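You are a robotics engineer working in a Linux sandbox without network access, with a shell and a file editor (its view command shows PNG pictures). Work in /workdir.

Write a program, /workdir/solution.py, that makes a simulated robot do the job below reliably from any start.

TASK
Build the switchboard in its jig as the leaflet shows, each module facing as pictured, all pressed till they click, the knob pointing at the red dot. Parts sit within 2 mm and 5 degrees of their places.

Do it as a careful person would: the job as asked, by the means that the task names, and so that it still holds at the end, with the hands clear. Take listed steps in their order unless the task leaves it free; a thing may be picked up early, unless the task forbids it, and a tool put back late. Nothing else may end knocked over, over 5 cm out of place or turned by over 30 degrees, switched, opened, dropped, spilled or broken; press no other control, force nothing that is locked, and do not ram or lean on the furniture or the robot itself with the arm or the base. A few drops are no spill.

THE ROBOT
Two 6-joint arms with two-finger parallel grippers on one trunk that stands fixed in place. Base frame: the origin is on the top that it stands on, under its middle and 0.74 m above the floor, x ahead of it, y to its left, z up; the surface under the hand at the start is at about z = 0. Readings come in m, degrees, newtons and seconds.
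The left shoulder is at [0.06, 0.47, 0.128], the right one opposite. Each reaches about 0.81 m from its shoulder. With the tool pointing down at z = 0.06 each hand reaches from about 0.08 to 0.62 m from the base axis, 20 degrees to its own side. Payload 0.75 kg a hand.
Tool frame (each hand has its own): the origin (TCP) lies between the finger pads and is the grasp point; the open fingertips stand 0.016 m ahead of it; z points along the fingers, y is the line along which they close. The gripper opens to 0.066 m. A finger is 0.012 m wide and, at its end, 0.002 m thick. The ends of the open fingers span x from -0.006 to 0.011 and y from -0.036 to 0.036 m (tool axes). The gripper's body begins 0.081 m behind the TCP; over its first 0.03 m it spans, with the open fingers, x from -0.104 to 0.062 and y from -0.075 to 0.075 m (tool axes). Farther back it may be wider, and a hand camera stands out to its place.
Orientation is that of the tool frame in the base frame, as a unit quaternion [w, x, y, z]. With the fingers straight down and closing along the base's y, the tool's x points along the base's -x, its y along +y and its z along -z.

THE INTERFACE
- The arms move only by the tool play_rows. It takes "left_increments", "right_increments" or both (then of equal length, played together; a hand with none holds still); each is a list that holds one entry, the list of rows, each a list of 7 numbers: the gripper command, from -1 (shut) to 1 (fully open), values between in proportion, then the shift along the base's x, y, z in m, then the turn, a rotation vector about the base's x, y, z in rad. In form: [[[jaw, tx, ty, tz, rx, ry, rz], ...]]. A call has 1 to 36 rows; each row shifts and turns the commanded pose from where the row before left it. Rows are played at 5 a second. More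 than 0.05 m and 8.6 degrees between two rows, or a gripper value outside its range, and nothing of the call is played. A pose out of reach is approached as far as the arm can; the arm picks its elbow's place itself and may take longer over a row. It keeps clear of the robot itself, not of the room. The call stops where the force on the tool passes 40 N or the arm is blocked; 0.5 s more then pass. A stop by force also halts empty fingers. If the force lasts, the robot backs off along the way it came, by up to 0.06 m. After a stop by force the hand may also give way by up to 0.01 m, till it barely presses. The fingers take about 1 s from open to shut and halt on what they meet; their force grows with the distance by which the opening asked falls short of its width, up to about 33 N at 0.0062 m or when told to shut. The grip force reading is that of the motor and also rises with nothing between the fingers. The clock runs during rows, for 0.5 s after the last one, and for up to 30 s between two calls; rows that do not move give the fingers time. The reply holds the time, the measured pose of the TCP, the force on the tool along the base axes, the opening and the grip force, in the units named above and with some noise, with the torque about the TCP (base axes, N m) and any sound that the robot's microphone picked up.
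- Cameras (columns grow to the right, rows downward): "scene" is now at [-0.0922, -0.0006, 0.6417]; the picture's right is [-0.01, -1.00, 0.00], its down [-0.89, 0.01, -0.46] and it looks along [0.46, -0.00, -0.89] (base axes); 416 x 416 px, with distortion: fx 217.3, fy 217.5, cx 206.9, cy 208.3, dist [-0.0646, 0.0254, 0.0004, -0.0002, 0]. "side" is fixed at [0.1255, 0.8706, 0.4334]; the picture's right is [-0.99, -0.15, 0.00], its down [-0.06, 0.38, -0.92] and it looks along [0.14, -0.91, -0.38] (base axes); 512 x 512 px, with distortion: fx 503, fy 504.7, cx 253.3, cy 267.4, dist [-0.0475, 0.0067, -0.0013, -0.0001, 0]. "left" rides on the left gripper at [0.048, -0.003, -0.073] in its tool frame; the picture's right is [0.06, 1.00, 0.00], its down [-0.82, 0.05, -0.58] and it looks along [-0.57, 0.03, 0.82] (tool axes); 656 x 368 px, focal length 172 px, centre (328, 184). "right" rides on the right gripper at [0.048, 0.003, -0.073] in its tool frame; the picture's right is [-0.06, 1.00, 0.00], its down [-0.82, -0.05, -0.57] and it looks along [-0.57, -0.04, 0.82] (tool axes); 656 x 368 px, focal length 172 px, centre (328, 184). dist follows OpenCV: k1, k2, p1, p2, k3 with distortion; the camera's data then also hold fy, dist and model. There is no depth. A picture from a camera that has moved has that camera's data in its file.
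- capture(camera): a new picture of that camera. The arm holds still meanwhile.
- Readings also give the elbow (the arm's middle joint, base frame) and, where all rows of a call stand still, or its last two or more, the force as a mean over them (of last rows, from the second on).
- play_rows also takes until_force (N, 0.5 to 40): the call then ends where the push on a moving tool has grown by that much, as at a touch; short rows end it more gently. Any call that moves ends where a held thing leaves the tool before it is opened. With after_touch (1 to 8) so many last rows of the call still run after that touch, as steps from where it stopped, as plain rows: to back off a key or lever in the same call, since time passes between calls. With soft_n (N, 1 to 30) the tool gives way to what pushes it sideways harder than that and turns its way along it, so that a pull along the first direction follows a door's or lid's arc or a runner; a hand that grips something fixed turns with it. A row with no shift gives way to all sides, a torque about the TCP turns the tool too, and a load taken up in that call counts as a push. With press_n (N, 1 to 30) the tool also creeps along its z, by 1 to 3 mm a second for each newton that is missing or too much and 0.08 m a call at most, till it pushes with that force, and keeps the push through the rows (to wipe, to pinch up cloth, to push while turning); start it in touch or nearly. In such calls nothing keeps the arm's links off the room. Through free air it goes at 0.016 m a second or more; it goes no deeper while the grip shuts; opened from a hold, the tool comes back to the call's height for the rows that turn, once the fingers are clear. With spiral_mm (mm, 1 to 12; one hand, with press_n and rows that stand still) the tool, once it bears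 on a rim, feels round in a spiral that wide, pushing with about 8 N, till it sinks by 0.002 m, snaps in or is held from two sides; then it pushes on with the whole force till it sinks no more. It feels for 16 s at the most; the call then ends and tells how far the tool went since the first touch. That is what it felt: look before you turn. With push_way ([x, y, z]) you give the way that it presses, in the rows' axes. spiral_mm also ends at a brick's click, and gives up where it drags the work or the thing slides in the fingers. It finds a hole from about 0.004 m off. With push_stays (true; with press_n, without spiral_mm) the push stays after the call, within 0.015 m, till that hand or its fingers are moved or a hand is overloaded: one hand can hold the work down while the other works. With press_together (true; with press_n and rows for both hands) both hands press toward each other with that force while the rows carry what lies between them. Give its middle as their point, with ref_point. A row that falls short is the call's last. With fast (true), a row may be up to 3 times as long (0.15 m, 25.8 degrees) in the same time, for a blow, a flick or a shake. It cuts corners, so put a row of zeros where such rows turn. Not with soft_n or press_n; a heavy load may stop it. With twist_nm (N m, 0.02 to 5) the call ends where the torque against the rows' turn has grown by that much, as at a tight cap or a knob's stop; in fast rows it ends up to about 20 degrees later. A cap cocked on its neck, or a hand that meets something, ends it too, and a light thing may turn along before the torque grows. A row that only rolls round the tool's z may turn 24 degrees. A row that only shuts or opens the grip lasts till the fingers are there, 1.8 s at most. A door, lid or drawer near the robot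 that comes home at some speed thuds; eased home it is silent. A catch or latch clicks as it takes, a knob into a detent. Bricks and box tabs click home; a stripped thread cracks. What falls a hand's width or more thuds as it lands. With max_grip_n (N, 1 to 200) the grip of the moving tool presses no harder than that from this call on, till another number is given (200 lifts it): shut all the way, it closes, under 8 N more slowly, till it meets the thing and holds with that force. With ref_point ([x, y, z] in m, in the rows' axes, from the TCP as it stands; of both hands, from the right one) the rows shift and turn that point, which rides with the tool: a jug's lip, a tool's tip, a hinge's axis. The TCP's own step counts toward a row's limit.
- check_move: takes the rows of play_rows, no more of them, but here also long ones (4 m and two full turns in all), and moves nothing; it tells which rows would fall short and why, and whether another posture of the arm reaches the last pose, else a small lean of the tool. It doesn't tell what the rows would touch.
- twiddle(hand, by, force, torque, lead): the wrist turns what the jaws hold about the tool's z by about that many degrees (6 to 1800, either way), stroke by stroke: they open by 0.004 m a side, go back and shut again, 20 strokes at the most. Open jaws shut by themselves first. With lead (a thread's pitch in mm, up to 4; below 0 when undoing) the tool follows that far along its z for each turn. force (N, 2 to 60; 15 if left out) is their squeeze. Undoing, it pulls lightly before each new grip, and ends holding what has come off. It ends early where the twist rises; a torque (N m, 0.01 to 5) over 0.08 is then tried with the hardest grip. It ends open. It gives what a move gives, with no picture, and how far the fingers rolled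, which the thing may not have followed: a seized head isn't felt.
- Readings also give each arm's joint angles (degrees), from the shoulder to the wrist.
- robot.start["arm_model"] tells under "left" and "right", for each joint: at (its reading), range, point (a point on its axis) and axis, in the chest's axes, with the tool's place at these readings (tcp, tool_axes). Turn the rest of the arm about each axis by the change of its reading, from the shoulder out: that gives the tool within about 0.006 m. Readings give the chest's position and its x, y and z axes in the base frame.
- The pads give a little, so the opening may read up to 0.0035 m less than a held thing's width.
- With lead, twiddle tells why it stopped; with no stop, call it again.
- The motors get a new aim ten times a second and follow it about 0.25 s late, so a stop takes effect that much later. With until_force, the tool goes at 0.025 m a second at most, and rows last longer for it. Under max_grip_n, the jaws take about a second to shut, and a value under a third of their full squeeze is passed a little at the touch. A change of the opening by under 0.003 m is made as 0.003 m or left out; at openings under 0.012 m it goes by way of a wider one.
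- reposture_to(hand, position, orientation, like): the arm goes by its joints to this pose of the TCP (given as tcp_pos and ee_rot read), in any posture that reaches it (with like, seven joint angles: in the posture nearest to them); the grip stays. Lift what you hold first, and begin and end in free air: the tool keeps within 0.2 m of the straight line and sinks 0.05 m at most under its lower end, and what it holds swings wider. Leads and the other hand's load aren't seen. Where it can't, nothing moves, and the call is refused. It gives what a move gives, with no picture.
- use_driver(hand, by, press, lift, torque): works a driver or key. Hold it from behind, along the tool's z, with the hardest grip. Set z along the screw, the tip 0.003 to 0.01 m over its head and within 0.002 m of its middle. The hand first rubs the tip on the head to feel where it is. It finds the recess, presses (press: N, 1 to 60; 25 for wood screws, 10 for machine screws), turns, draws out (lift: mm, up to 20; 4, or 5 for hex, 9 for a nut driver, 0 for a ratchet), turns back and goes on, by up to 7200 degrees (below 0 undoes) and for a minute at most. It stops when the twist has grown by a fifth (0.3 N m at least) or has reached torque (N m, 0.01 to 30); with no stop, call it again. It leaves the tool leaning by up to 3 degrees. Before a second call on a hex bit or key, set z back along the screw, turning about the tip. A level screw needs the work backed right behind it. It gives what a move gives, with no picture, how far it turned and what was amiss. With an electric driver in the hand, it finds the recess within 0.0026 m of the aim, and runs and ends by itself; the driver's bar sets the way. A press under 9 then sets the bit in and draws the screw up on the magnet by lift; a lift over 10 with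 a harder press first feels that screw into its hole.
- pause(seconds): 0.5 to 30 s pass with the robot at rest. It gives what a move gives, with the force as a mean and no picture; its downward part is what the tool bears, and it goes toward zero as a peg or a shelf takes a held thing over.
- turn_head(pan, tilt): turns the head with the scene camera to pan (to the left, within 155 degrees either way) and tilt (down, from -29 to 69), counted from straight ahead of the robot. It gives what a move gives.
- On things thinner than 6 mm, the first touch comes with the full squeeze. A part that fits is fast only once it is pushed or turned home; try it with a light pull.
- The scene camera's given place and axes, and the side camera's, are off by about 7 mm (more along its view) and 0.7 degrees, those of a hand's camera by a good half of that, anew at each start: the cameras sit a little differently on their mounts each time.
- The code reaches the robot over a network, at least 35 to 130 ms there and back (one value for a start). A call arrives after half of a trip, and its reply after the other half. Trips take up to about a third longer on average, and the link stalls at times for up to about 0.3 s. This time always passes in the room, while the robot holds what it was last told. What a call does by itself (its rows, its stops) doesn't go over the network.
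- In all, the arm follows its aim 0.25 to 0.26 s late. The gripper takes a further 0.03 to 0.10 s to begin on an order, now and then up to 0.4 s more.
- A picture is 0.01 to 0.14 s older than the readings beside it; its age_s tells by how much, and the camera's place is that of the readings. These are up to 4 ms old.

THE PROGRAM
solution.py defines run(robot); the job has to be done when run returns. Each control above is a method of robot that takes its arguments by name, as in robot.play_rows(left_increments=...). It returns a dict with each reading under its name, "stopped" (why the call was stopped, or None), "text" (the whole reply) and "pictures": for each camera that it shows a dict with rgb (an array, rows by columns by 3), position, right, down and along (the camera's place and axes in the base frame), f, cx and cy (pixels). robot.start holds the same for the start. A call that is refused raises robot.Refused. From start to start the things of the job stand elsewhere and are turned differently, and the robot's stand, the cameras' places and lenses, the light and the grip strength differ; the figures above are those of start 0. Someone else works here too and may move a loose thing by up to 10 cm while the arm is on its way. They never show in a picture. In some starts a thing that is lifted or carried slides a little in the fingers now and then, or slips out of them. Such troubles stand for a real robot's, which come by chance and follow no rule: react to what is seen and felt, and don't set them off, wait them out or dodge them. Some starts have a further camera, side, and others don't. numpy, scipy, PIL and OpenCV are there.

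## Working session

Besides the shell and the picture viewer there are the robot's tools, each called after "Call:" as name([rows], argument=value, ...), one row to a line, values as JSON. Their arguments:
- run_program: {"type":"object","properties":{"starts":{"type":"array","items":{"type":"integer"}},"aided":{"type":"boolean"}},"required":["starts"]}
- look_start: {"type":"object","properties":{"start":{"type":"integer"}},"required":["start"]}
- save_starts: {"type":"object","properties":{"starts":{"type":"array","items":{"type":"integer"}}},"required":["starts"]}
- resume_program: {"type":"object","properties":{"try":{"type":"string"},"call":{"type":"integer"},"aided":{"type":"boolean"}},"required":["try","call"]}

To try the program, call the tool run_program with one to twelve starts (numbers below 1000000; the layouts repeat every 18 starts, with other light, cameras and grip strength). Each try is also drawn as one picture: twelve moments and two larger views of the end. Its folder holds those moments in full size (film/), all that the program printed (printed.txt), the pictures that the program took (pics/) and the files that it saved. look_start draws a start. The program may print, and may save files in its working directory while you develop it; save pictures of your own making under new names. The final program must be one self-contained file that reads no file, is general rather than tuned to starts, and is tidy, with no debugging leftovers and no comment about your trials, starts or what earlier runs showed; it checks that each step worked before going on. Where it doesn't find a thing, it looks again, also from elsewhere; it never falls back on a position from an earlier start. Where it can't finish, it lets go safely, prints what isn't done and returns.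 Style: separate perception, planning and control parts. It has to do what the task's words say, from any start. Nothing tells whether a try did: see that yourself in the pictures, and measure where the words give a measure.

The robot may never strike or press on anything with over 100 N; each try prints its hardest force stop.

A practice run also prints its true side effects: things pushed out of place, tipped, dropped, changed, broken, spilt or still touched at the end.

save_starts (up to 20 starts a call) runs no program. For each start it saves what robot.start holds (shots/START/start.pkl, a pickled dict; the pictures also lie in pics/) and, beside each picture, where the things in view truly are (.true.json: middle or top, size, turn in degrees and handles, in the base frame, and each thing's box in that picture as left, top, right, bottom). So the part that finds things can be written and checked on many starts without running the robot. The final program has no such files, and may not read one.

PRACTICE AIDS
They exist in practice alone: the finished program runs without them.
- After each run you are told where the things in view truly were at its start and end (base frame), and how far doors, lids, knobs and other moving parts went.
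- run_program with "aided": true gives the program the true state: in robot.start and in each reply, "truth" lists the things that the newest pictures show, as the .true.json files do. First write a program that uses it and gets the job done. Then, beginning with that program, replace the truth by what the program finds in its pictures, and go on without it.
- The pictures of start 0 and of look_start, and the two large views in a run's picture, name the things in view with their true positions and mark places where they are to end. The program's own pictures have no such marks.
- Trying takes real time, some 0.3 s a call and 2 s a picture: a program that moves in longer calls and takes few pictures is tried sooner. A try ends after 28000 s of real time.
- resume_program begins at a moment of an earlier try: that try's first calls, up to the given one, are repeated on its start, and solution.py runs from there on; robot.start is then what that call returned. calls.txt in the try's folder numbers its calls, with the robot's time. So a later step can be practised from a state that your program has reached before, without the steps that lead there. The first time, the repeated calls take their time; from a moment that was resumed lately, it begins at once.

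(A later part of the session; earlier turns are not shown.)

```bash
cd /workdir && ls && wc -l src/* && cat b.sh && cat src/a_head.py src/b_shape.py src/c_parts.py
```

```text
b.sh
build.py
d3
d5
d5_0
d5_4
d5_9
pics
runs
shots
solution.py
src
start0
tmp
x.sh
    87 src/a_head.py
   145 src/b_shape.py
   112 src/c_parts.py
   216 src/d_vision.py
   230 src/e_search.py
    64 src/e_track.py
   109 src/f_chain.py
   431 src/g1_planning.py
    83 src/g2_bench.py
   146 src/h_arm.py
   463 src/i_job.py
  2086 total
#!/bin/bash
# b.sh [run call [experiment.py]] : development build; with arguments, for resume_program from a snapshot
cd /workdir
if [ -n "$1" ]; then echo "REPLAY=('$1',$2)" > tmp/replay.py; else echo "REPLAY=None" > tmp/replay.py; fi
python3 build.py tmp/rec.py tmp/replay.py tmp/dev.py $3 && python3 -c "import ast;ast.parse(open('solution.py').read())"
"""Builds the switchboard in its jig with two soft arms and their hand cameras."""
from contextlib import suppress
from copy import copy
from functools import cache, cached_property
from itertools import product

import cv2
import numpy as np
from scipy.spatial.transform import Rotation

MM = 1e-3
DEG = np.pi / 180
X, Y, Z = np.eye(3)


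# ======================================================================================
# Geometry: poses are 4 x 4 matrices, lengths metres, angles radians
# ======================================================================================

def turn(vector):
    """The rotation matrix of a rotation vector."""
    return Rotation.from_rotvec(vector).as_matrix()


def turn_vector(matrix):
    """The rotation vector of a rotation matrix."""
    return Rotation.from_matrix(matrix).as_rotvec()


def pose(position=(0, 0, 0), rotation=np.eye(3)):
    """A pose, or an array of poses from arrays of positions and rotations."""
    position = np.asarray(position, float)
    result = np.zeros(np.broadcast_shapes(position.shape[:-1], rotation.shape[:-2]) + (4, 4))
    result[..., :3, :3], result[..., :3, 3], result[..., 3, 3] = rotation, position, 1
    return result


def flat_pose(x, y, z, yaw):
    return pose((x, y, z), turn(Z * yaw))


def inverse(frame):
    return pose(-frame[:3, :3].T @ frame[:3, 3], frame[:3, :3].T)


def carry(frame, points):
    return np.asarray(points) @ frame[:3, :3].T + frame[:3, 3]


def difference(target, source):
    """The shift and turn, along the base axes, that take source to target."""
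    rotation = target[..., :3, :3] @ np.swapaxes(source[..., :3, :3], -1, -2)
    return np.concatenate([target[..., :3, 3] - source[..., :3, 3], turn_vector(rotation)], axis=-1)


def moved(frame, step):
    """The frame after a shift and a turn about its own origin, both along the base axes."""
    return pose(frame[..., :3, 3] + step[..., :3], turn(step[..., 3:]) @ frame[..., :3, :3])


def shifted(frame, shift):
    return pose(frame[..., :3, 3] + shift, frame[..., :3, :3])


def straight_path(start, end, stride, swing=6 * DEG):
    """Poses from just after start to end, at most a stride and a swing apart."""
    step = difference(end, start)
    count = int(np.ceil(max(length(step[:3]) / stride, length(step[3:]) / swing, 1)))
    return moved(start, np.outer(np.arange(1, count + 1) / count, step))


def yaw_of(frame):
    """The heading of a thing, taken from its y axis, which is level in every resting pose."""
    return np.arctan2(-frame[0, 1], frame[1, 1])


def wrap(angle, period=2 * np.pi):
    return (angle + period / 2) % period - period / 2


def unit(vectors):
    vectors = np.asarray(vectors, float)
    return vectors / np.maximum(np.linalg.norm(vectors, axis=-1, keepdims=True), 1e-12)


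def length(vector):
    return float(np.linalg.norm(vector))
# ======================================================================================
# Shapes: things are sets of painted convex prisms
# ======================================================================================

# A paint's colour; its tint (see View.tints) facing up and in shade; how far these tints stray.
PAINTS = {
    "table": ((58, 100, 80), (0.04, 0.01, -0.05), (0.04, 0.01, -0.05), (0.14, 0.06, 0.30)),
    "white": ((185, 190, 186), (0.40, 0.13, 1.00), (0.35, 0.10, 0.50), (0.10, 0.06, 0.30)),
    "dark": ((40, 42, 48), (0.34, 0.18, -0.50), (0.22, 0.08, -1.20), (0.13, 0.08, 0.30)),
    "red": ((135, 35, 35), (1.60, 0.10, -0.10), (1.50, 0.03, -0.70), (0.35, 0.15, 0.45)),
    "grey": ((108, 116, 126), (0.36, 0.20, 0.30), (0.10, 0.11, -0.80), (0.08, 0.05, 0.30)),
    "cream": ((200, 192, 150), (0.48, -0.06, 0.70), (0.32, -0.20, -0.40), (0.08, 0.06, 0.25)),
    "wood": ((140, 108, 62), (0.64, -0.24, 0.15), (0.73, -0.55, -0.50), (0.10, 0.14, 0.30)),
    "blue": ((42, 68, 120), (0.18, 0.47, 0.05), (0.30, 0.35, -0.80), (0.14, 0.10, 0.30)),
    "finger": ((12, 13, 13), (0.30, 0.10, -1.30), (0.30, 0.10, -1.30), (0.20, 0.10, 0.40)),
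}
PAINT_INDEX = {name: index for index, name in enumerate(PAINTS)}
PAINT_COLOURS, LIT_TINTS, SHADED_TINTS, TINT_SPREADS = (np.array(column) for column in zip(*PAINTS.values()))
TABLE, WHITE, RED = (PAINT_INDEX[name] for name in ("table", "white", "red"))
TABLE_HUE, MOST_COLOUR_CAST = np.array([-0.48, -0.17]), np.array([0.16, 0.08, 0.6])


class Prism:
    """A convex solid between two outlines (anticlockwise, in mm) at heights zs, with round edges."""

    def __init__(self, lower, upper, zs, paint, fillet=0.0, frame=np.eye(4)):
        count = len(lower)
        rings = [np.c_[outline, np.full(count, z)] for outline, z in zip((lower, upper), zs)]
        self.corners = carry(frame, np.vstack(rings) * MM)
        self.paint = PAINT_INDEX[paint]
        self.fillet = fillet * MM
        sides = [(i, (i + 1) % count) for i in range(count)]
        self.faces = [[i, j, j + count, i + count] for i, j in sides]
        self.faces += [list(range(count))[::-1], list(range(count, 2 * count))]
        first = self.corners[[face[:3] for face in self.faces]]
        self.normals = unit(np.cross(first[:, 1] - first[:, 0], first[:, 2] - first[:, 1]))
        self.offsets = np.sum(self.normals * first[:, 0], axis=1)
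        self.edges = []
        for i, j in sides:
            self.edges += [(i, j, i, count), (i + count, j + count, i, count + 1), (j, j + count, i, j)]

    def placed(self, frame):
        other = copy(self)
        other.corners, other.normals = carry(frame, self.corners), self.normals @ frame[:3, :3].T
        other.offsets = self.offsets + other.normals @ frame[:3, 3]
        return other

    def distance(self, points):
        """About how far outside an array of points lies; negative inside."""
        beyond = points @ self.normals.T - self.offsets
        return np.linalg.norm(np.maximum(beyond, 0), axis=-1) + np.minimum(beyond.max(axis=-1), 0)

    def hides(self, eye, points, margin):
        """Which points the prism, grown by a margin, covers as seen from the eye."""
        slope = (points - eye) @ self.normals.T
        reach = (self.offsets + margin - self.normals @ eye) / np.where(slope == 0, 1e-12, slope)
        return np.where(slope < 0, reach, 0).max(axis=-1) < np.where(slope < 0, np.inf, reach).min(axis=-1)


def rectangle(xs, ys):
    (x0, x1), (y0, y1) = sorted(xs), sorted(ys)
    return [(x0, y0), (x1, y0), (x1, y1), (x0, y1)]


def box(xs, ys, zs, paint, fillet=0.0, frame=np.eye(4)):
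    return Prism(rectangle(xs, ys), rectangle(xs, ys), zs, paint, fillet, frame)


def disc(centre, diameter, zs, paint, sides=10, fillet=0.0):
    angles = np.arange(sides) * 2 * np.pi / sides
    radius = diameter / 2 / np.cos(np.pi / sides)
    outline = np.c_[np.cos(angles), np.sin(angles)] * radius + centre
    return Prism(outline, outline, zs, paint, fillet)


def span(size):
    return -size / 2, size / 2


def beam(start, end, width):
    """A square bar of a width in mm between two points."""
    along = unit(np.subtract(end, start))
    across = unit(np.cross(along, X if abs(along[0]) < 0.9 else Y))
    frame = pose(start, np.c_[across, np.cross(along, across), along])
    return box(span(width), span(width), (0, length(np.subtract(end, start)) / MM), "dark", frame=frame)


class Shape:
    """Prisms joined into one rigid thing, with points sampled along all their edges."""

    def __init__(self, prisms, spacing=2.0):
        self.prisms = prisms
        self.normals = np.vstack([prism.normals for prism in prisms])
        self.offsets = np.concatenate([prism.offsets for prism in prisms])
        self.first_face = np.cumsum([0] + [len(prism.normals) for prism in prisms])[:-1]
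        self.face_paint = np.concatenate([np.full(len(p.normals), p.paint) for p in prisms])
        self.corners = np.vstack([prism.corners for prism in prisms])
        self.centre, self.half = (self.corners.min(0) + self.corners.max(0)) / 2, np.ptp(self.corners, axis=0) / 2
        self.radius = np.linalg.norm(self.corners - self.centre, axis=1).max()
        self.hull = box(*np.c_[self.corners.min(0), self.corners.max(0)] / MM, "dark")
        samples = []
        for prism in prisms:
            for i, j, left, right in prism.edges:
                edge = prism.corners[j] - prism.corners[i]
                if length(edge) < 0.4 * MM:
                    continue
                count = max(1, round(length(edge) / (spacing * MM)))
                for share in (np.arange(count) + 0.5) / count:
                    samples.append(np.r_[prism.corners[i] + share * edge, unit(edge),
                                         prism.normals[left], prism.normals[right], prism.fillet])
        self.points, self.tangents, self.left, self.right, self.fillets = np.split(
            np.array(samples), [3, 6, 9, 12], axis=1)

    def keep_edges(self, wanted):
        self.points, self.tangents, self.left, self.right, self.fillets = (
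            column[wanted] for column in (self.points, self.tangents, self.left, self.right, self.fillets))

    def cast(self, origin, rays):
        """For unit rays from one origin: the distance to the shape (inf: a miss), the face hit."""
        distance, face = np.full(len(rays), np.inf), np.zeros(len(rays), int)
        towards = self.centre - origin
        near = np.flatnonzero(towards @ towards - (rays @ towards) ** 2 < self.radius ** 2)
        if len(near) == 0:
            return distance, face
        slope = rays[near] @ self.normals.T
        slope[np.abs(slope) < 1e-12] = 1e-12
        reach = (self.offsets - self.normals @ origin) / slope
        entering = np.where(slope < 0, reach, -np.inf)
        enter = np.maximum.reduceat(entering, self.first_face, axis=1)
        leave = np.minimum.reduceat(np.where(slope > 0, reach, np.inf), self.first_face, axis=1)
        distance[near] = np.where((enter < leave) & (enter > 0), enter, np.inf).min(axis=1)
        face[near] = np.argmax(entering == distance[near, None], axis=1)
        return distance, face

    def edge_points(self, eye):
        """Where the edge samples appear from the eye, allowing for the rounding; which face it."""
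        sight = eye - self.points
        left_seen = np.sum(self.left * sight, axis=1) > 0
        right_seen = np.sum(self.right * sight, axis=1) > 0
        outward = unit(self.left + self.right)
        grazing = unit(np.cross(self.tangents, sight))
        grazing *= np.sign(np.sum(grazing * outward, axis=1, keepdims=True))
        bulge = np.where((left_seen & right_seen)[:, None], outward, grazing)
        inset = outward / np.sum(outward * self.left, axis=1, keepdims=True)
        return self.points + self.fillets * (bulge - inset), left_seen | right_seen
# ======================================================================================
# The parts, in mm, each standing on z = 0 and facing +y as in the leaflet
# ======================================================================================

PITCH, SLOT_DEPTH, DIVIDER = 23.0, 42.1, 2.8
GRID_SIZE, PLATE_SIZE, PLATE_WINDOW = (208.0, 73.5, 10.0), (218.0, 86.0, 9.0), (185.0, 46.7)
JIG_SIZE, RAIL_TOP, STOP_TOP = (269.0, 115.2, 10.5), 30.0, 36.8
MODULE_HEIGHT, MODULE_LENGTH, NARROW, WIDE = 30.0, 45.0, 22.2, 45.2
BODY_HEIGHT, BODY_LENGTH, CAP_OVERHANG = 18.0, 41.0, 1.3
KNOB_WIDTH, KNOB_HEIGHT, SHAFT_TOP = 25.0, 13.5, 38.0
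LEAFLET_SIZE, LEAFLET_LEAN = (420.0, 300.0), pose(rotation=turn(X * -28 * DEG))
FINGER_TIP, FINGER_MIDDLE, FOOT_SHADOW = 16.0, 3.4, 0.6
FULL_OPENING = 66 * MM
PINCH = pose((FINGER_MIDDLE * MM, 0, FINGER_TIP * MM))


def frame_prisms(size, window, paint):
    zs = (FOOT_SHADOW, size[2])
    return ([box(span(size[0]), (s * window[1] / 2, s * size[1] / 2), zs, paint) for s in (1, -1)]
            + [box((s * window[0] / 2, s * size[0] / 2), span(window[1]), zs, paint) for s in (1, -1)])


def grid_prisms():
    dividers = [box(np.add(span(DIVIDER), k * PITCH), span(SLOT_DEPTH), (FOOT_SHADOW, GRID_SIZE[2]), "grey")
                for k in (-3, -2, -1, 0, 2)]
    return frame_prisms(GRID_SIZE, (8 * PITCH - DIVIDER, SLOT_DEPTH), "grey") + dividers


def jig_prisms():
    prisms = [box(span(JIG_SIZE[0]), span(JIG_SIZE[1]), (2.5, JIG_SIZE[2]), "wood", 1.2)]
    for s in (1, -1):
        prisms.append(box(span(230), (s * 23.5, s * 48.0), (JIG_SIZE[2], RAIL_TOP + 0.7), "wood", 1.2))
        for t in (1, -1):
            prisms.append(box((t * 104.6, t * 115.7), (s * 24, s * 47.7), (RAIL_TOP + 0.7, STOP_TOP), "blue", 2))
            prisms.append(box((t * 85.1, t * 104.6), (s * 37.3, s * 47.7), (RAIL_TOP + 0.7, STOP_TOP), "blue", 2))
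    return prisms


def module_prisms(width):
    return [box(span(width), span(MODULE_LENGTH), (BODY_HEIGHT, MODULE_HEIGHT), "white", 0.6),
            box(span(width - 2 * CAP_OVERHANG), span(BODY_LENGTH), (0, BODY_HEIGHT), "dark", 0.7)]


def printed_dot(centre, diameter, paint):
    return disc(centre, diameter, (MODULE_HEIGHT, MODULE_HEIGHT + 0.1), paint)


def make_shapes():
    paddle = pose((0, 0, 32.4 * MM), turn(X * 5.4 * DEG))
    scale = [printed_dot((17.5 * np.sin(k * np.pi / 3), 17.5 * np.cos(k * np.pi / 3)), 1.4 + 0.45 * k, "dark")
             for k in range(1, 5)]
    return {
        "jig": Shape(jig_prisms(), 3.0),
        "grid": Shape(grid_prisms(), 3.0),
        "plate": Shape(frame_prisms(PLATE_SIZE, PLATE_WINDOW, "cream"), 3.0),
        "pilot": Shape(module_prisms(NARROW) + [box(span(13.4), span(29.6), (30, 32.2), "red", 0.5)], 1.5),
        "rocker": Shape(module_prisms(NARROW) + [
            box(span(17.1), span(38.2), (-4, 0), "white", 0.3, paddle),
            box(span(11.9), (11.2, 17.1), (0, 0.1), "red", 0, paddle)], 1.5),
        "regulator": Shape(module_prisms(WIDE) + scale + [
            disc((0, 0), 5.6, (MODULE_HEIGHT, SHAFT_TOP), "dark", 12),
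            printed_dot((0, 17.5), 4.5, "red")], 1.5),
        "outlet": Shape(module_prisms(WIDE) + [
            printed_dot((0, 12), 8, "dark"),
            printed_dot((9.6, -9.2), 5.6, "dark"), printed_dot((-9.6, -9.2), 5.6, "dark")], 1.5),
        "knob": Shape([disc((0, 0), KNOB_WIDTH, (0, KNOB_HEIGHT), "dark", 32, 0.8),
                       box(span(2.6), (1.0, 11.6), (KNOB_HEIGHT, KNOB_HEIGHT + 0.4), "white")], 1.0),
    }


def finger_prisms(opening):
    """The wedges of both fingers in the tool frame."""
    half = opening / 2 / MM
    return [Prism(rectangle((-16.6, 16.0), (s * (half + 4.2), s * (half + 21.2))),
                  rectangle((-1.5, 8.3), (s * half, s * (half + 1.7))), (-25, FINGER_TIP), "finger")
            for s in (1, -1)]


def knuckle_prisms(opening):
    """The thick roots of the fingers, which fill much of a hand camera's picture."""
    half = opening / 2 / MM
    return [Prism(rectangle((-30, 25), (s * (half + 6), s * (half + 70))),
                  rectangle((-16.6, 19), (s * (half + 3), s * (half + 70))), (-66, -22), "finger")
            for s in (1, -1)]


SHAPES = make_shapes()
NARROW_KINDS, WIDE_KINDS = ("rocker", "pilot"), ("outlet", "regulator")
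MODULE_KINDS = NARROW_KINDS + WIDE_KINDS
RESTS = {"upright": np.eye(3), "left side": turn(Y * 85 * DEG), "right side": turn(Y * -85 * DEG),
         "near end": turn(X * 85 * DEG), "far end": turn(X * -85 * DEG), "face down": turn(Y * np.pi)}


def resting(kind, rest, places, yaws):
    """The poses of a part that rests with its middle over the given places (x, y, z of its support)."""
    shape, rotation = SHAPES[kind], RESTS[rest]
    lift = np.r_[-(rotation @ shape.centre)[:2], -(shape.corners @ rotation[2]).min()]
    return pose(places, turn(np.multiply.outer(yaws, Z))) @ pose(lift, rotation)


def rest_of(frame):
    """The name of the resting pose that is nearest to a pose."""
    return max(RESTS, key=lambda rest: RESTS[rest][2] @ frame[2, :3])


def lookalikes(kind):
    """The kinds, each with a turn about z, that share their outline with a kind."""
    if kind in WIDE_KINDS:
        return [(other, quarter * np.pi / 2) for other in WIDE_KINDS for quarter in range(4)]
    if kind in NARROW_KINDS:
        return [("pilot", 0), ("rocker", 0), ("rocker", np.pi)]
    return [(kind, 0), (kind, np.pi)] if kind == "grid" else [(kind, 0)]
```

```bash
cd /workdir && cat src/i_job.py
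```

```text
# ======================================================================================
# Control: taking the hands about the bench
# ======================================================================================

class Driver:
    """Moves one arm at a time along clear routes, the other one parked."""

    def __init__(self, bench):
        self.bench = bench

    def travel(self, arm, goal, opening=None):
        for other in self.bench.arms:
            if other is not arm:
                self.park(other)
        self._drive(arm, goal, arm.jaw if opening is None else opening)

    def park(self, arm):
        if not arm.parked:
            self._drive(arm, pose(arm.chain.shoulder * (1, 1, 0) + (0.25, 0, 0.26), DOWN), arm.jaw)
            arm.parked = True

    def back_off(self, arm, way, distance):
        arm.go(shifted(arm.tool, way * distance), stride=12 * MM)

    def _drive(self, arm, goal, opening):
        load = part_balls(arm.part.shape, inverse(arm.grasp.tool)) if arm.part else None
        path = self.bench.room(arm, arm.part).route(goal, max(opening, arm.opening), load)
        if path is None:
            raise Mishap("no clear way")
        arm.jaw, arm.parked = opening, False
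        arm.follow_joints(path, rest=1)


# ======================================================================================
# Control: looking for things
# ======================================================================================

HEAD_POSES = ((0, 62), (-25, 55), (25, 55), (0, 48), (0, 69))
TIME_ALLOWED = 2400.0


class Scout:
    """Takes pictures and keeps the bench's knowledge up to date with them."""

    def __init__(self, robot, bench, driver):
        self.robot, self.bench, self.driver = robot, bench, driver
        self.examined = []

    def find_jig(self):
        for head in HEAD_POSES:
            view = self._scene(*head)
            jig = find_large(view, "jig", (0.28, 0, 0), 0.35)
            leaflet = find_leaflet(view, jig.frame) if jig else None
            if leaflet is not None:
                self.bench.set_jig(jig, leaflet)
                self.bench.places = self._take_in(view).table_places(0.03)
                return
        raise Unfinished("the jig and its leaflet were not found")

    def calibrate(self, arm):
        """Learns how the arm and its camera differ from their readings, by views of the jig."""
        jig, best_mount = self.bench.jig, 0.0
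        for tool in calibration_poses(self.bench.room(arm), jig.frame):
            self.driver.travel(arm, tool, FULL_OPENING)
            picture = arm.capture()
            if not arm.model.sightings and best_mount < 0.9:
                mount, agreement = find_mount(picture, arm.stated_mount, arm.opening)
                if agreement > best_mount:
                    arm.mount, best_mount = mount, agreement
                if best_mount < 0.7:
                    continue
            view = arm.view(picture)
            fit = find_jig_closely(view, jig.frame, rough=len(arm.model.sightings) < 2)
            if fit.agreement > 0.7:
                doubt = np.linalg.inv(fit.information + np.linalg.inv(spread(0.05, 20 * DEG))) + spread(0.6 * MM, 0.25 * DEG)
                arm.model.learn(arm.joints, inverse(arm.tool) @ fit.frame, jig.frame, doubt)

    def take_stock(self):
        """Looks closely at the specks, as long as they may be parts that are missing."""
        while self._inspect_next(self.bench.missing(), 0.2):
            pass

    def find(self, kind):
        """A loose part of a kind: the nearest known one, or else one that further looks turn up."""
        searches, self.examined = self._searches(), []
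        while max(arm.clock for arm in self.bench.arms) < TIME_ALLOWED:
            parts = [part for part in self.bench.loose if part.kind == kind]
            if parts:
                return min(parts, key=lambda part: length(part.middle - self.bench.jig.middle))
            if not self._inspect_next({kind}, 0.1) and not next(searches, False):
                raise Unfinished(f"the {kind} was not found")
        raise Unfinished("the job has taken too long")

    def track(self, arm, part, reach):
        """Looks at a part before the hand. Tells whether it is much as it was thought to be."""
        doubt = spread(4 * MM + reach / 2, 1.5 * DEG, 6 * DEG, 5 * MM)
        seen = refit(arm.look(), Part(part.kind, settled(part.frame)), doubt, reach, self.bench.solids(part))
        if seen is None:
            self.bench.forget(part)
            raise Mishap(f"the {part.kind} is not where it was")
        change = difference(seen.frame, part.frame)
        as_thought = seen.kind == part.kind and length(change[:3]) < 15 * MM and length(change[3:]) < 12 * DEG
        part.kind, part.frame = seen.kind, seen.frame
        return as_thought

    def check_hold(self, arm, view, others):
        """Measures how the part sits in the fingers."""
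        part = arm.part
        part.frame = arm.tool @ inverse(arm.grasp.tool)
        seen = refit_held(view, part, arm.tool, others) if arm.has_hold else None
        if seen is None:
            arm.grasp = Grasp(arm.grasp.tool, arm.grasp.width, arm.grasp.opening, ())
            raise Mishap(f"the {part.kind} is not in the fingers as it should be")
        part.frame = seen.frame
        arm.grasp = grasp_as_held(part.kind, inverse(part.frame) @ arm.tool)

    def sight(self, arm, board):
        """Looks at the board and at any held part. Gives the board's pose as this picture has it."""
        view = arm.look()
        if arm.part:
            self.check_hold(arm, view, [(self.bench.board_shape, board)])
        return self._fit_board(view, board, arm.part)

    def sight_laid(self, arm, part, board):
        """Measures how a part lies on the board."""
        view = arm.look()
        board = self._fit_board(view, board, None)
        as_seen = board @ inverse(self.bench.jig.frame)
        seen = refit(view, Part(part.kind, as_seen @ part.frame), spread(1 * MM, 1.5 * DEG, height=4 * MM), 7 * MM,
                     [(self.bench.board_shape, board)])
        if seen is None:
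            self.bench.forget(part)
            raise Mishap(f"the {part.kind} is not seen on the board")
        part.kind, part.frame = seen.kind, inverse(as_seen) @ seen.frame

    def _fit_board(self, view, board, held):
        as_seen = board @ inverse(self.bench.jig.frame)
        others = [part.solid if part is held else (part.shape, as_seen @ part.frame)
                  for part in self.bench.loose if part is held or self.bench.on_board(part)]
        fit = fit_edges(view, self.bench.board_shape, board, spread(4 * MM, 1 * DEG), others, (9, 6, 4, 2))
        if fit.agreement < 0.5:
            raise Mishap("the board is not seen clearly")
        return fit.frame

    def _scene(self, pan, tilt):
        for arm in self.bench.arms:
            self.driver.park(arm)
        self.robot.turn_head(pan=pan, tilt=tilt)
        return View(self.robot.capture(camera="scene")["pictures"]["scene"])

    def _take_in(self, view):
        """Notes the large parts and the specks in a view of the whole table."""
        for kind in sorted(self.bench.missing() & {"grid", "plate"}):
            part = find_large(view, kind, (0.25, 0, 0), 0.55)
            self.bench.loose += [part] if part else []
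        top = TopView(view, self.bench.cover())
        self.bench.specks, self.examined = [speck for speck in self.bench.specks if speck.score > 1], []
        self._note_specks(top)
        return top

    def _note_specks(self, top):
        """Adds the specks that are neither known parts, nor examined, nor noted more clearly already."""
        settled_places = self.examined + [part.middle for part in self.bench.loose if part.shape.radius < 0.05]
        for kinds, specks in ((MODULE_KINDS, top.light_specks()), (("knob",), top.dark_specks())):
            for score, place in specks:
                twins = [speck for speck in self.bench.specks if speck.kinds == kinds and length(speck.middle - place) < 0.035]
                if all(length((other - place)[:2]) > 0.028 for other in settled_places) and all(
                        twin.score < score for twin in twins):
                    self.bench.specks = [speck for speck in self.bench.specks if speck not in twins]
                    self.bench.specks.append(Speck(place, kinds, min(score, 1.0)))

    def _searches(self):
        """Ever wider ways of turning up specks."""
        for head in HEAD_POSES[:3]:
            self._take_in(self._scene(*head))
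            yield True
        for part in [part for part in self.bench.loose if part.kind in MODULE_KINDS]:
            self.bench.forget(part)
        yield True
        spots = []
        for place in sorted(self.bench.places, key=lambda place: length(place - self.bench.jig.middle)):
            spots += [place] if all(length(place - spot) > 0.14 for spot in spots) else []
        for spot in spots:
            self.bench.specks.append(Speck(spot, tuple(self.bench.missing()), 0.15))
            yield True

    def _inspect_next(self, kinds, least_score):
        """Looks at the likeliest speck that may be of these kinds. Tells whether there was one."""
        specks = [speck for speck in self.bench.specks if kinds & set(speck.kinds) and speck.score > least_score]
        if not specks:
            return False
        active = [arm.tool[:3, 3] for arm in self.bench.arms if not arm.parked] or [self.bench.jig.middle]
        speck = max(specks, key=lambda speck: min(speck.score, 0.4) + (speck.score > 1) - 0.3 * length(speck.middle - active[0]))
        look = look_pose([self.bench.room(arm) for arm in self.bench.arms], speck.middle)
        try:
            if look is not None:
                self.driver.travel(*look, FULL_OPENING)
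        finally:
            self.bench.specks.remove(speck)
            self.examined.append(speck.middle)
        if look is not None:
            self._examine(look[0].look(), speck)
        return True

    def _examine(self, view, speck):
        """Recognises what lies at and round a speck in a hand camera's view."""
        for kind in sorted(self.bench.missing() & set(speck.kinds) & {"grid", "plate"}):
            part = recognise(view, [kind], speck.middle, 0.13, self.bench.solids())
            self.bench.loose += [part] if part else []
        low, high = speck.middle[:2] - 0.2, speck.middle[:2] + 0.2
        top = TopView(view, self.bench.cover(), low, high)
        for kinds, found in ((MODULE_KINDS, top.light_specks()), (("knob",), top.dark_specks())):
            for _, place in sorted(found, key=lambda each: -each[0]):
                taken = any(part.hull.distance(place + 0.01 * Z) < 5 * MM for part in self.bench.loose)
                if length(place - speck.middle) < 0.06 and not taken and self.bench.missing() & set(kinds):
                    part = recognise(view, kinds, place, 0.02, self.bench.solids())
                    if part:
                        self.bench.loose.append(part)
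                        self.bench.specks = [other for other in self.bench.specks if other.score > 1
                                             or length((other.middle - part.middle)[:2]) > 0.03]
        self._note_specks(TopView(view, self.bench.cover(), low, high))


# ======================================================================================
# Control: handling the parts
# ======================================================================================

HARDEST_PUSH, HARDEST_READING = 30.0, 29.0
AIM_OFFSETS = np.array([(0, 0, 0), (0, 0, -1.5), (1.2, 0, -1), (-1.2, 0, -1), (0, 1.2, 0), (0, -1.2, 0)]) * MM


class Fitter:
    """Picks parts up, puts them down, and seats them."""

    def __init__(self, bench, driver, scout):
        self.bench, self.driver, self.scout = bench, driver, scout

    def pick(self, arm, part, grasp):
        """Takes the part, unless it turns out to lie otherwise than the grasp was planned for."""
        self.driver.travel(arm, part.frame @ grasp.tool @ pose(-STANDOFF * Z), grasp.opening)
        if not self.scout.track(arm, part, 21 * MM):
            return
        arm.go(part.frame @ grasp.tool @ pose(-22 * MM * Z), stride=12 * MM, rest=1)
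        if not self.scout.track(arm, part, 7 * MM):
            self.driver.back_off(arm, -arm.tool[:3, 2], STANDOFF / 2)
            return
        arm.go(part.frame @ grasp.tool, stride=4 * MM, rest=1)
        arm.set_jaw(0)
        if abs(arm.opening - grasp.width) > 5 * MM:
            arm.set_jaw(grasp.opening)
            raise Mishap(f"the fingers missed the {part.kind}")
        arm.part, arm.grasp = part, grasp.as_taken(inverse(part.frame) @ arm.tool)
        arm.go(self.bench.room(arm).raised(arm.tool, LIFT), stride=10 * MM, rest=1)
        self.scout.check_hold(arm, arm.look(), self.bench.solids(part))

    def put_down(self, arm, frame):
        """Lowers the held part at a resting pose until the table bears it, and lets go."""
        part = arm.part
        self.driver.travel(arm, self.bench.room(arm).raised(frame @ arm.grasp.tool, LIFT))
        if not arm.has_hold:
            raise Mishap(f"the {part.kind} has left the fingers")
        arm.go(shifted(frame @ arm.grasp.tool, 10 * MM * Z), stride=7 * MM)
        start = arm.tool
        for drop in np.arange(3, 28, 3) * MM:
            arm.follow([shifted(start, (1.5 * MM - drop) * Z), shifted(start, -drop * Z)], free=False)
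            if arm.tool[2, 3] - (start[2, 3] - drop) > 2.2 * MM:
                break
        part.frame = settled(arm.tool @ inverse(arm.grasp.tool))
        arm.follow([arm.tool], free=False)
        self._let_go(arm, arm.grasp.opening)
        self.driver.back_off(arm, -arm.tool[:3, 2], STANDOFF)

    def seat(self, arm, seat):
        """Leads the held part into its seat and pushes it home, as far as the fingers can go with it."""
        part, board = arm.part, self.bench.jig.frame
        in_board = inverse(board) @ seat
        self.driver.travel(arm, self.bench.room(arm).raised(seat @ arm.grasp.tool, CARRYING_HEIGHT - seat[2, 3]))
        board = self._enter(arm, in_board, board)
        if part.kind != "plate":
            self._push(arm, board @ in_board @ arm.grasp.tool, 3 if part.kind == "grid" else HARDEST_PUSH)
        part.frame = seat
        self._let_go(arm, arm.opening + (4 if part.kind == "plate" else 10) * MM)
        self.driver.back_off(arm, Z, LIFT)
        if part.kind == "grid" or self.bench.clicks_owed() > 0:
            self.scout.sight_laid(arm, part, board)

    def secure(self, part, seat):
        """Makes sure that a part that lies in its seat is home, and that all parts before it still are."""
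        earlier = sorted(self.bench.fitted[1:], key=lambda other: length(other.middle - part.middle), reverse=part.kind == "plate")
        for others, owed in ((earlier, 1), ([part, part] + earlier, 0)):
            for other in others:
                if self.bench.clicks_owed() > owed:
                    arm = self._press(other.kind, seat if other is part else other.frame)
        if self.bench.clicks_owed() > 0:
            self.scout.sight_laid(arm, part, self.bench.jig.frame)
            raise Mishap(f"the {part.kind} does not click home")
        self.bench.add_fitted(part, seat)

    def _enter(self, arm, in_board, board):
        """Tries until the held part is well into its seat. Gives the board's pose as last seen."""
        part, entry = arm.part, ENTRIES[arm.part.kind]
        board = self._sight_held(arm, board)
        _, way = entry.best_way(self.bench.room(arm, part, at_board=True), board @ in_board, arm.grasp)
        for offset in AIM_OFFSETS:
            aimed = in_board @ shifted(way, offset)
            for _ in range(3):
                arm.go(board @ aimed[0] @ arm.grasp.tool, stride=8 * MM)
                arm.go(board @ aimed[1] @ arm.grasp.tool, stride=4 * MM, rest=1)
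                board = self._sight_held(arm, board)
                if length(difference(board @ aimed[1], part.frame)[:3]) < 4 * MM:
                    break
            tools = board @ aimed @ arm.grasp.tool
            if part.kind == "knob":
                for tool in tools[2:]:
                    arm.nudge(tool)
            else:
                for tool in tools[2:Entry.FREE_KEYS]:
                    arm.go(tool, stride=2.5 * MM)
                arm.follow(tools[Entry.FREE_KEYS:], rest=1, free=False)
            board = self._sight_held(arm, board)
            if entry.has_entered(inverse(board @ in_board) @ part.frame):
                return board
            arm.go(shifted(arm.tool, (way[1] - way[-1])[2, 3] * Z), stride=4 * MM)
        raise Mishap(f"the {part.kind} does not enter its seat")

    def _sight_held(self, arm, board):
        """Looks at the held part and the board, and makes sure that the hold will still do."""
        kind, before = arm.part.kind, arm.grasp.tool
        board = self.scout.sight(arm, board)
        if not arm.grasp.seat_turns or length(difference(arm.grasp.tool, before)[3:]) > 30 * DEG:
            raise Mishap(f"the {kind} is not held fit for seating")
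        return board

    @staticmethod
    def _push(arm, home, hardest):
        """Takes the tool down to its home pose and bears down ever harder, until a click or a force limit."""
        clicks = arm.clicks
        try:
            if arm.tool[2, 3] > home[2, 3] + 3 * MM:
                arm.go(shifted(home, 1 * MM * Z), stride=2.5 * MM, free=False)
            for force in np.arange(3, hardest + 1, 3):
                if arm.clicks > clicks or arm.force[2] > HARDEST_READING:
                    break
                arm.bear(home, [force - 1.5, force])
        except Mishap:
            if arm.tool[2, 3] > home[2, 3] + 4 * MM:
                raise

    def _press(self, kind, seat):
        """Presses the part in a seat with the fingertips. Gives the arm that did it."""
        press = press_pose([self.bench.room(arm, at_board=True) for arm in self.bench.arms], kind, seat)
        if press is None:
            raise Mishap(f"the {kind} cannot be reached")
        arm, home, opening = press
        self.driver.travel(arm, self.bench.room(arm).raised(home, LIFT), opening)
        arm.go(shifted(home, 24 * MM * Z), stride=8 * MM, rest=2)
        home = self.scout.sight(arm, self.bench.jig.frame) @ inverse(self.bench.jig.frame) @ home
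        arm.go(shifted(home, 10 * MM * Z), stride=5 * MM)
        self._push(arm, home, HARDEST_PUSH)
        self.driver.back_off(arm, Z, LIFT)
        return arm

    @staticmethod
    def _let_go(arm, opening):
        arm.part, arm.grasp = None, None
        arm.set_jaw(opening)


# ======================================================================================
# The job
# ======================================================================================

MOST_MOVES, MOST_MISHAPS = 12, 8


class Job:
    def __init__(self, robot):
        self.bench = Bench([Arm(robot, side) for side in ("left", "right")])
        self.driver = Driver(self.bench)
        self.scout = Scout(robot, self.bench, self.driver)
        self.fitter = Fitter(self.bench, self.driver, self.scout)

    def build(self):
        self._persist(self.scout.find_jig)
        for arm in self.bench.arms:
            self._persist(self.scout.calibrate, arm)
        self._persist(self.scout.take_stock)
        for kind, x, z in STEPS:
            self._persist(self._fit, kind, self.bench.jig.frame @ pose((x * MM, 0, z * MM)))

    def stand_back(self):
        """Puts down what is still held and takes both hands clear."""
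        for arm in self.bench.arms:
            with suppress(Unfinished):
                self._persist(lambda: arm.part and self._set_aside(arm), tries=3)
            with suppress(Unfinished):
                self._persist(self.driver.park, arm, tries=3)

    def _persist(self, action, *arguments, tries=MOST_MISHAPS):
        """Carries an action out, beginning it again after each mishap."""
        for _ in range(tries):
            try:
                return action(*arguments)
            except Mishap as mishap:
                print("Mishap:", mishap)
                with suppress(Mishap):
                    self._recover()
        raise Unfinished("too many mishaps")

    def _fit(self, kind, seat):
        """Makes moves until one more part is fitted."""
        count = len(self.bench.fitted)
        for _ in range(MOST_MOVES):
            self._move(kind, seat)
            if len(self.bench.fitted) > count:
                return
        raise Mishap(f"the {kind} is not getting to its seat")

    def _move(self, kind, seat):
        """Takes a held part to its seat or to a place on the way, or secures one in its seat, or picks one up."""
        for arm in self.bench.arms:
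            if arm.part:
                target = MovePlanner(self.bench, arm.part, seat).destination(arm, arm.grasp) if arm.part.kind == kind else None
                if target is None:
                    return self._set_aside(arm)
                if np.allclose(target[:3, 3], seat[:3, 3]):
                    return self.fitter.seat(arm, target)
                return self.fitter.put_down(arm, target)
        for part, turn_angle in product(self.bench.loose, SEAT_TURNS.get(kind, (0,))):
            if part.kind == kind and lies_in(part, seat @ flat_pose(0, 0, 0, turn_angle)):
                return self.fitter.secure(part, seat @ flat_pose(0, 0, 0, turn_angle))
        part = self.scout.find(kind)
        choice = MovePlanner(self.bench, part, seat).first_grasp()
        if choice is None:
            self.bench.forget(part)
            self.scout.take_stock()
            raise Mishap(f"the {kind} cannot be taken as it lies")
        self.fitter.pick(choice[0], part, choice[1])

    def _set_aside(self, arm):
        target = MovePlanner(self.bench, arm.part, arm.tool).resting_pose(arm, arm.grasp)
        if target is None:
            raise Unfinished(f"there is no place for the {arm.part.kind}")
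        self.fitter.put_down(arm, target)

    def _recover(self):
        """Notes a part that has left the fingers, and gets the working hand up and clear."""
        for arm in self.bench.arms:
            if arm.part and not arm.has_hold:
                arm.part.frame = arm.tool @ inverse(arm.grasp.tool)
                self.bench.forget(arm.part)
                arm.part, arm.grasp = None, None
            if not arm.parked and arm.tool[2, 3] < 0.11:
                arm.go(self.bench.room(arm).raised(arm.tool, min(0.12 - arm.tool[2, 3], 0.07)), stride=10 * MM)


def run(robot):
    job = Job(robot)
    try:
        job.build()
    except Unfinished as reason:
        print("Not done:", ", ".join(step[0] for step in STEPS[len(job.bench.fitted):]), f"({reason})")
    job.stand_back()
```

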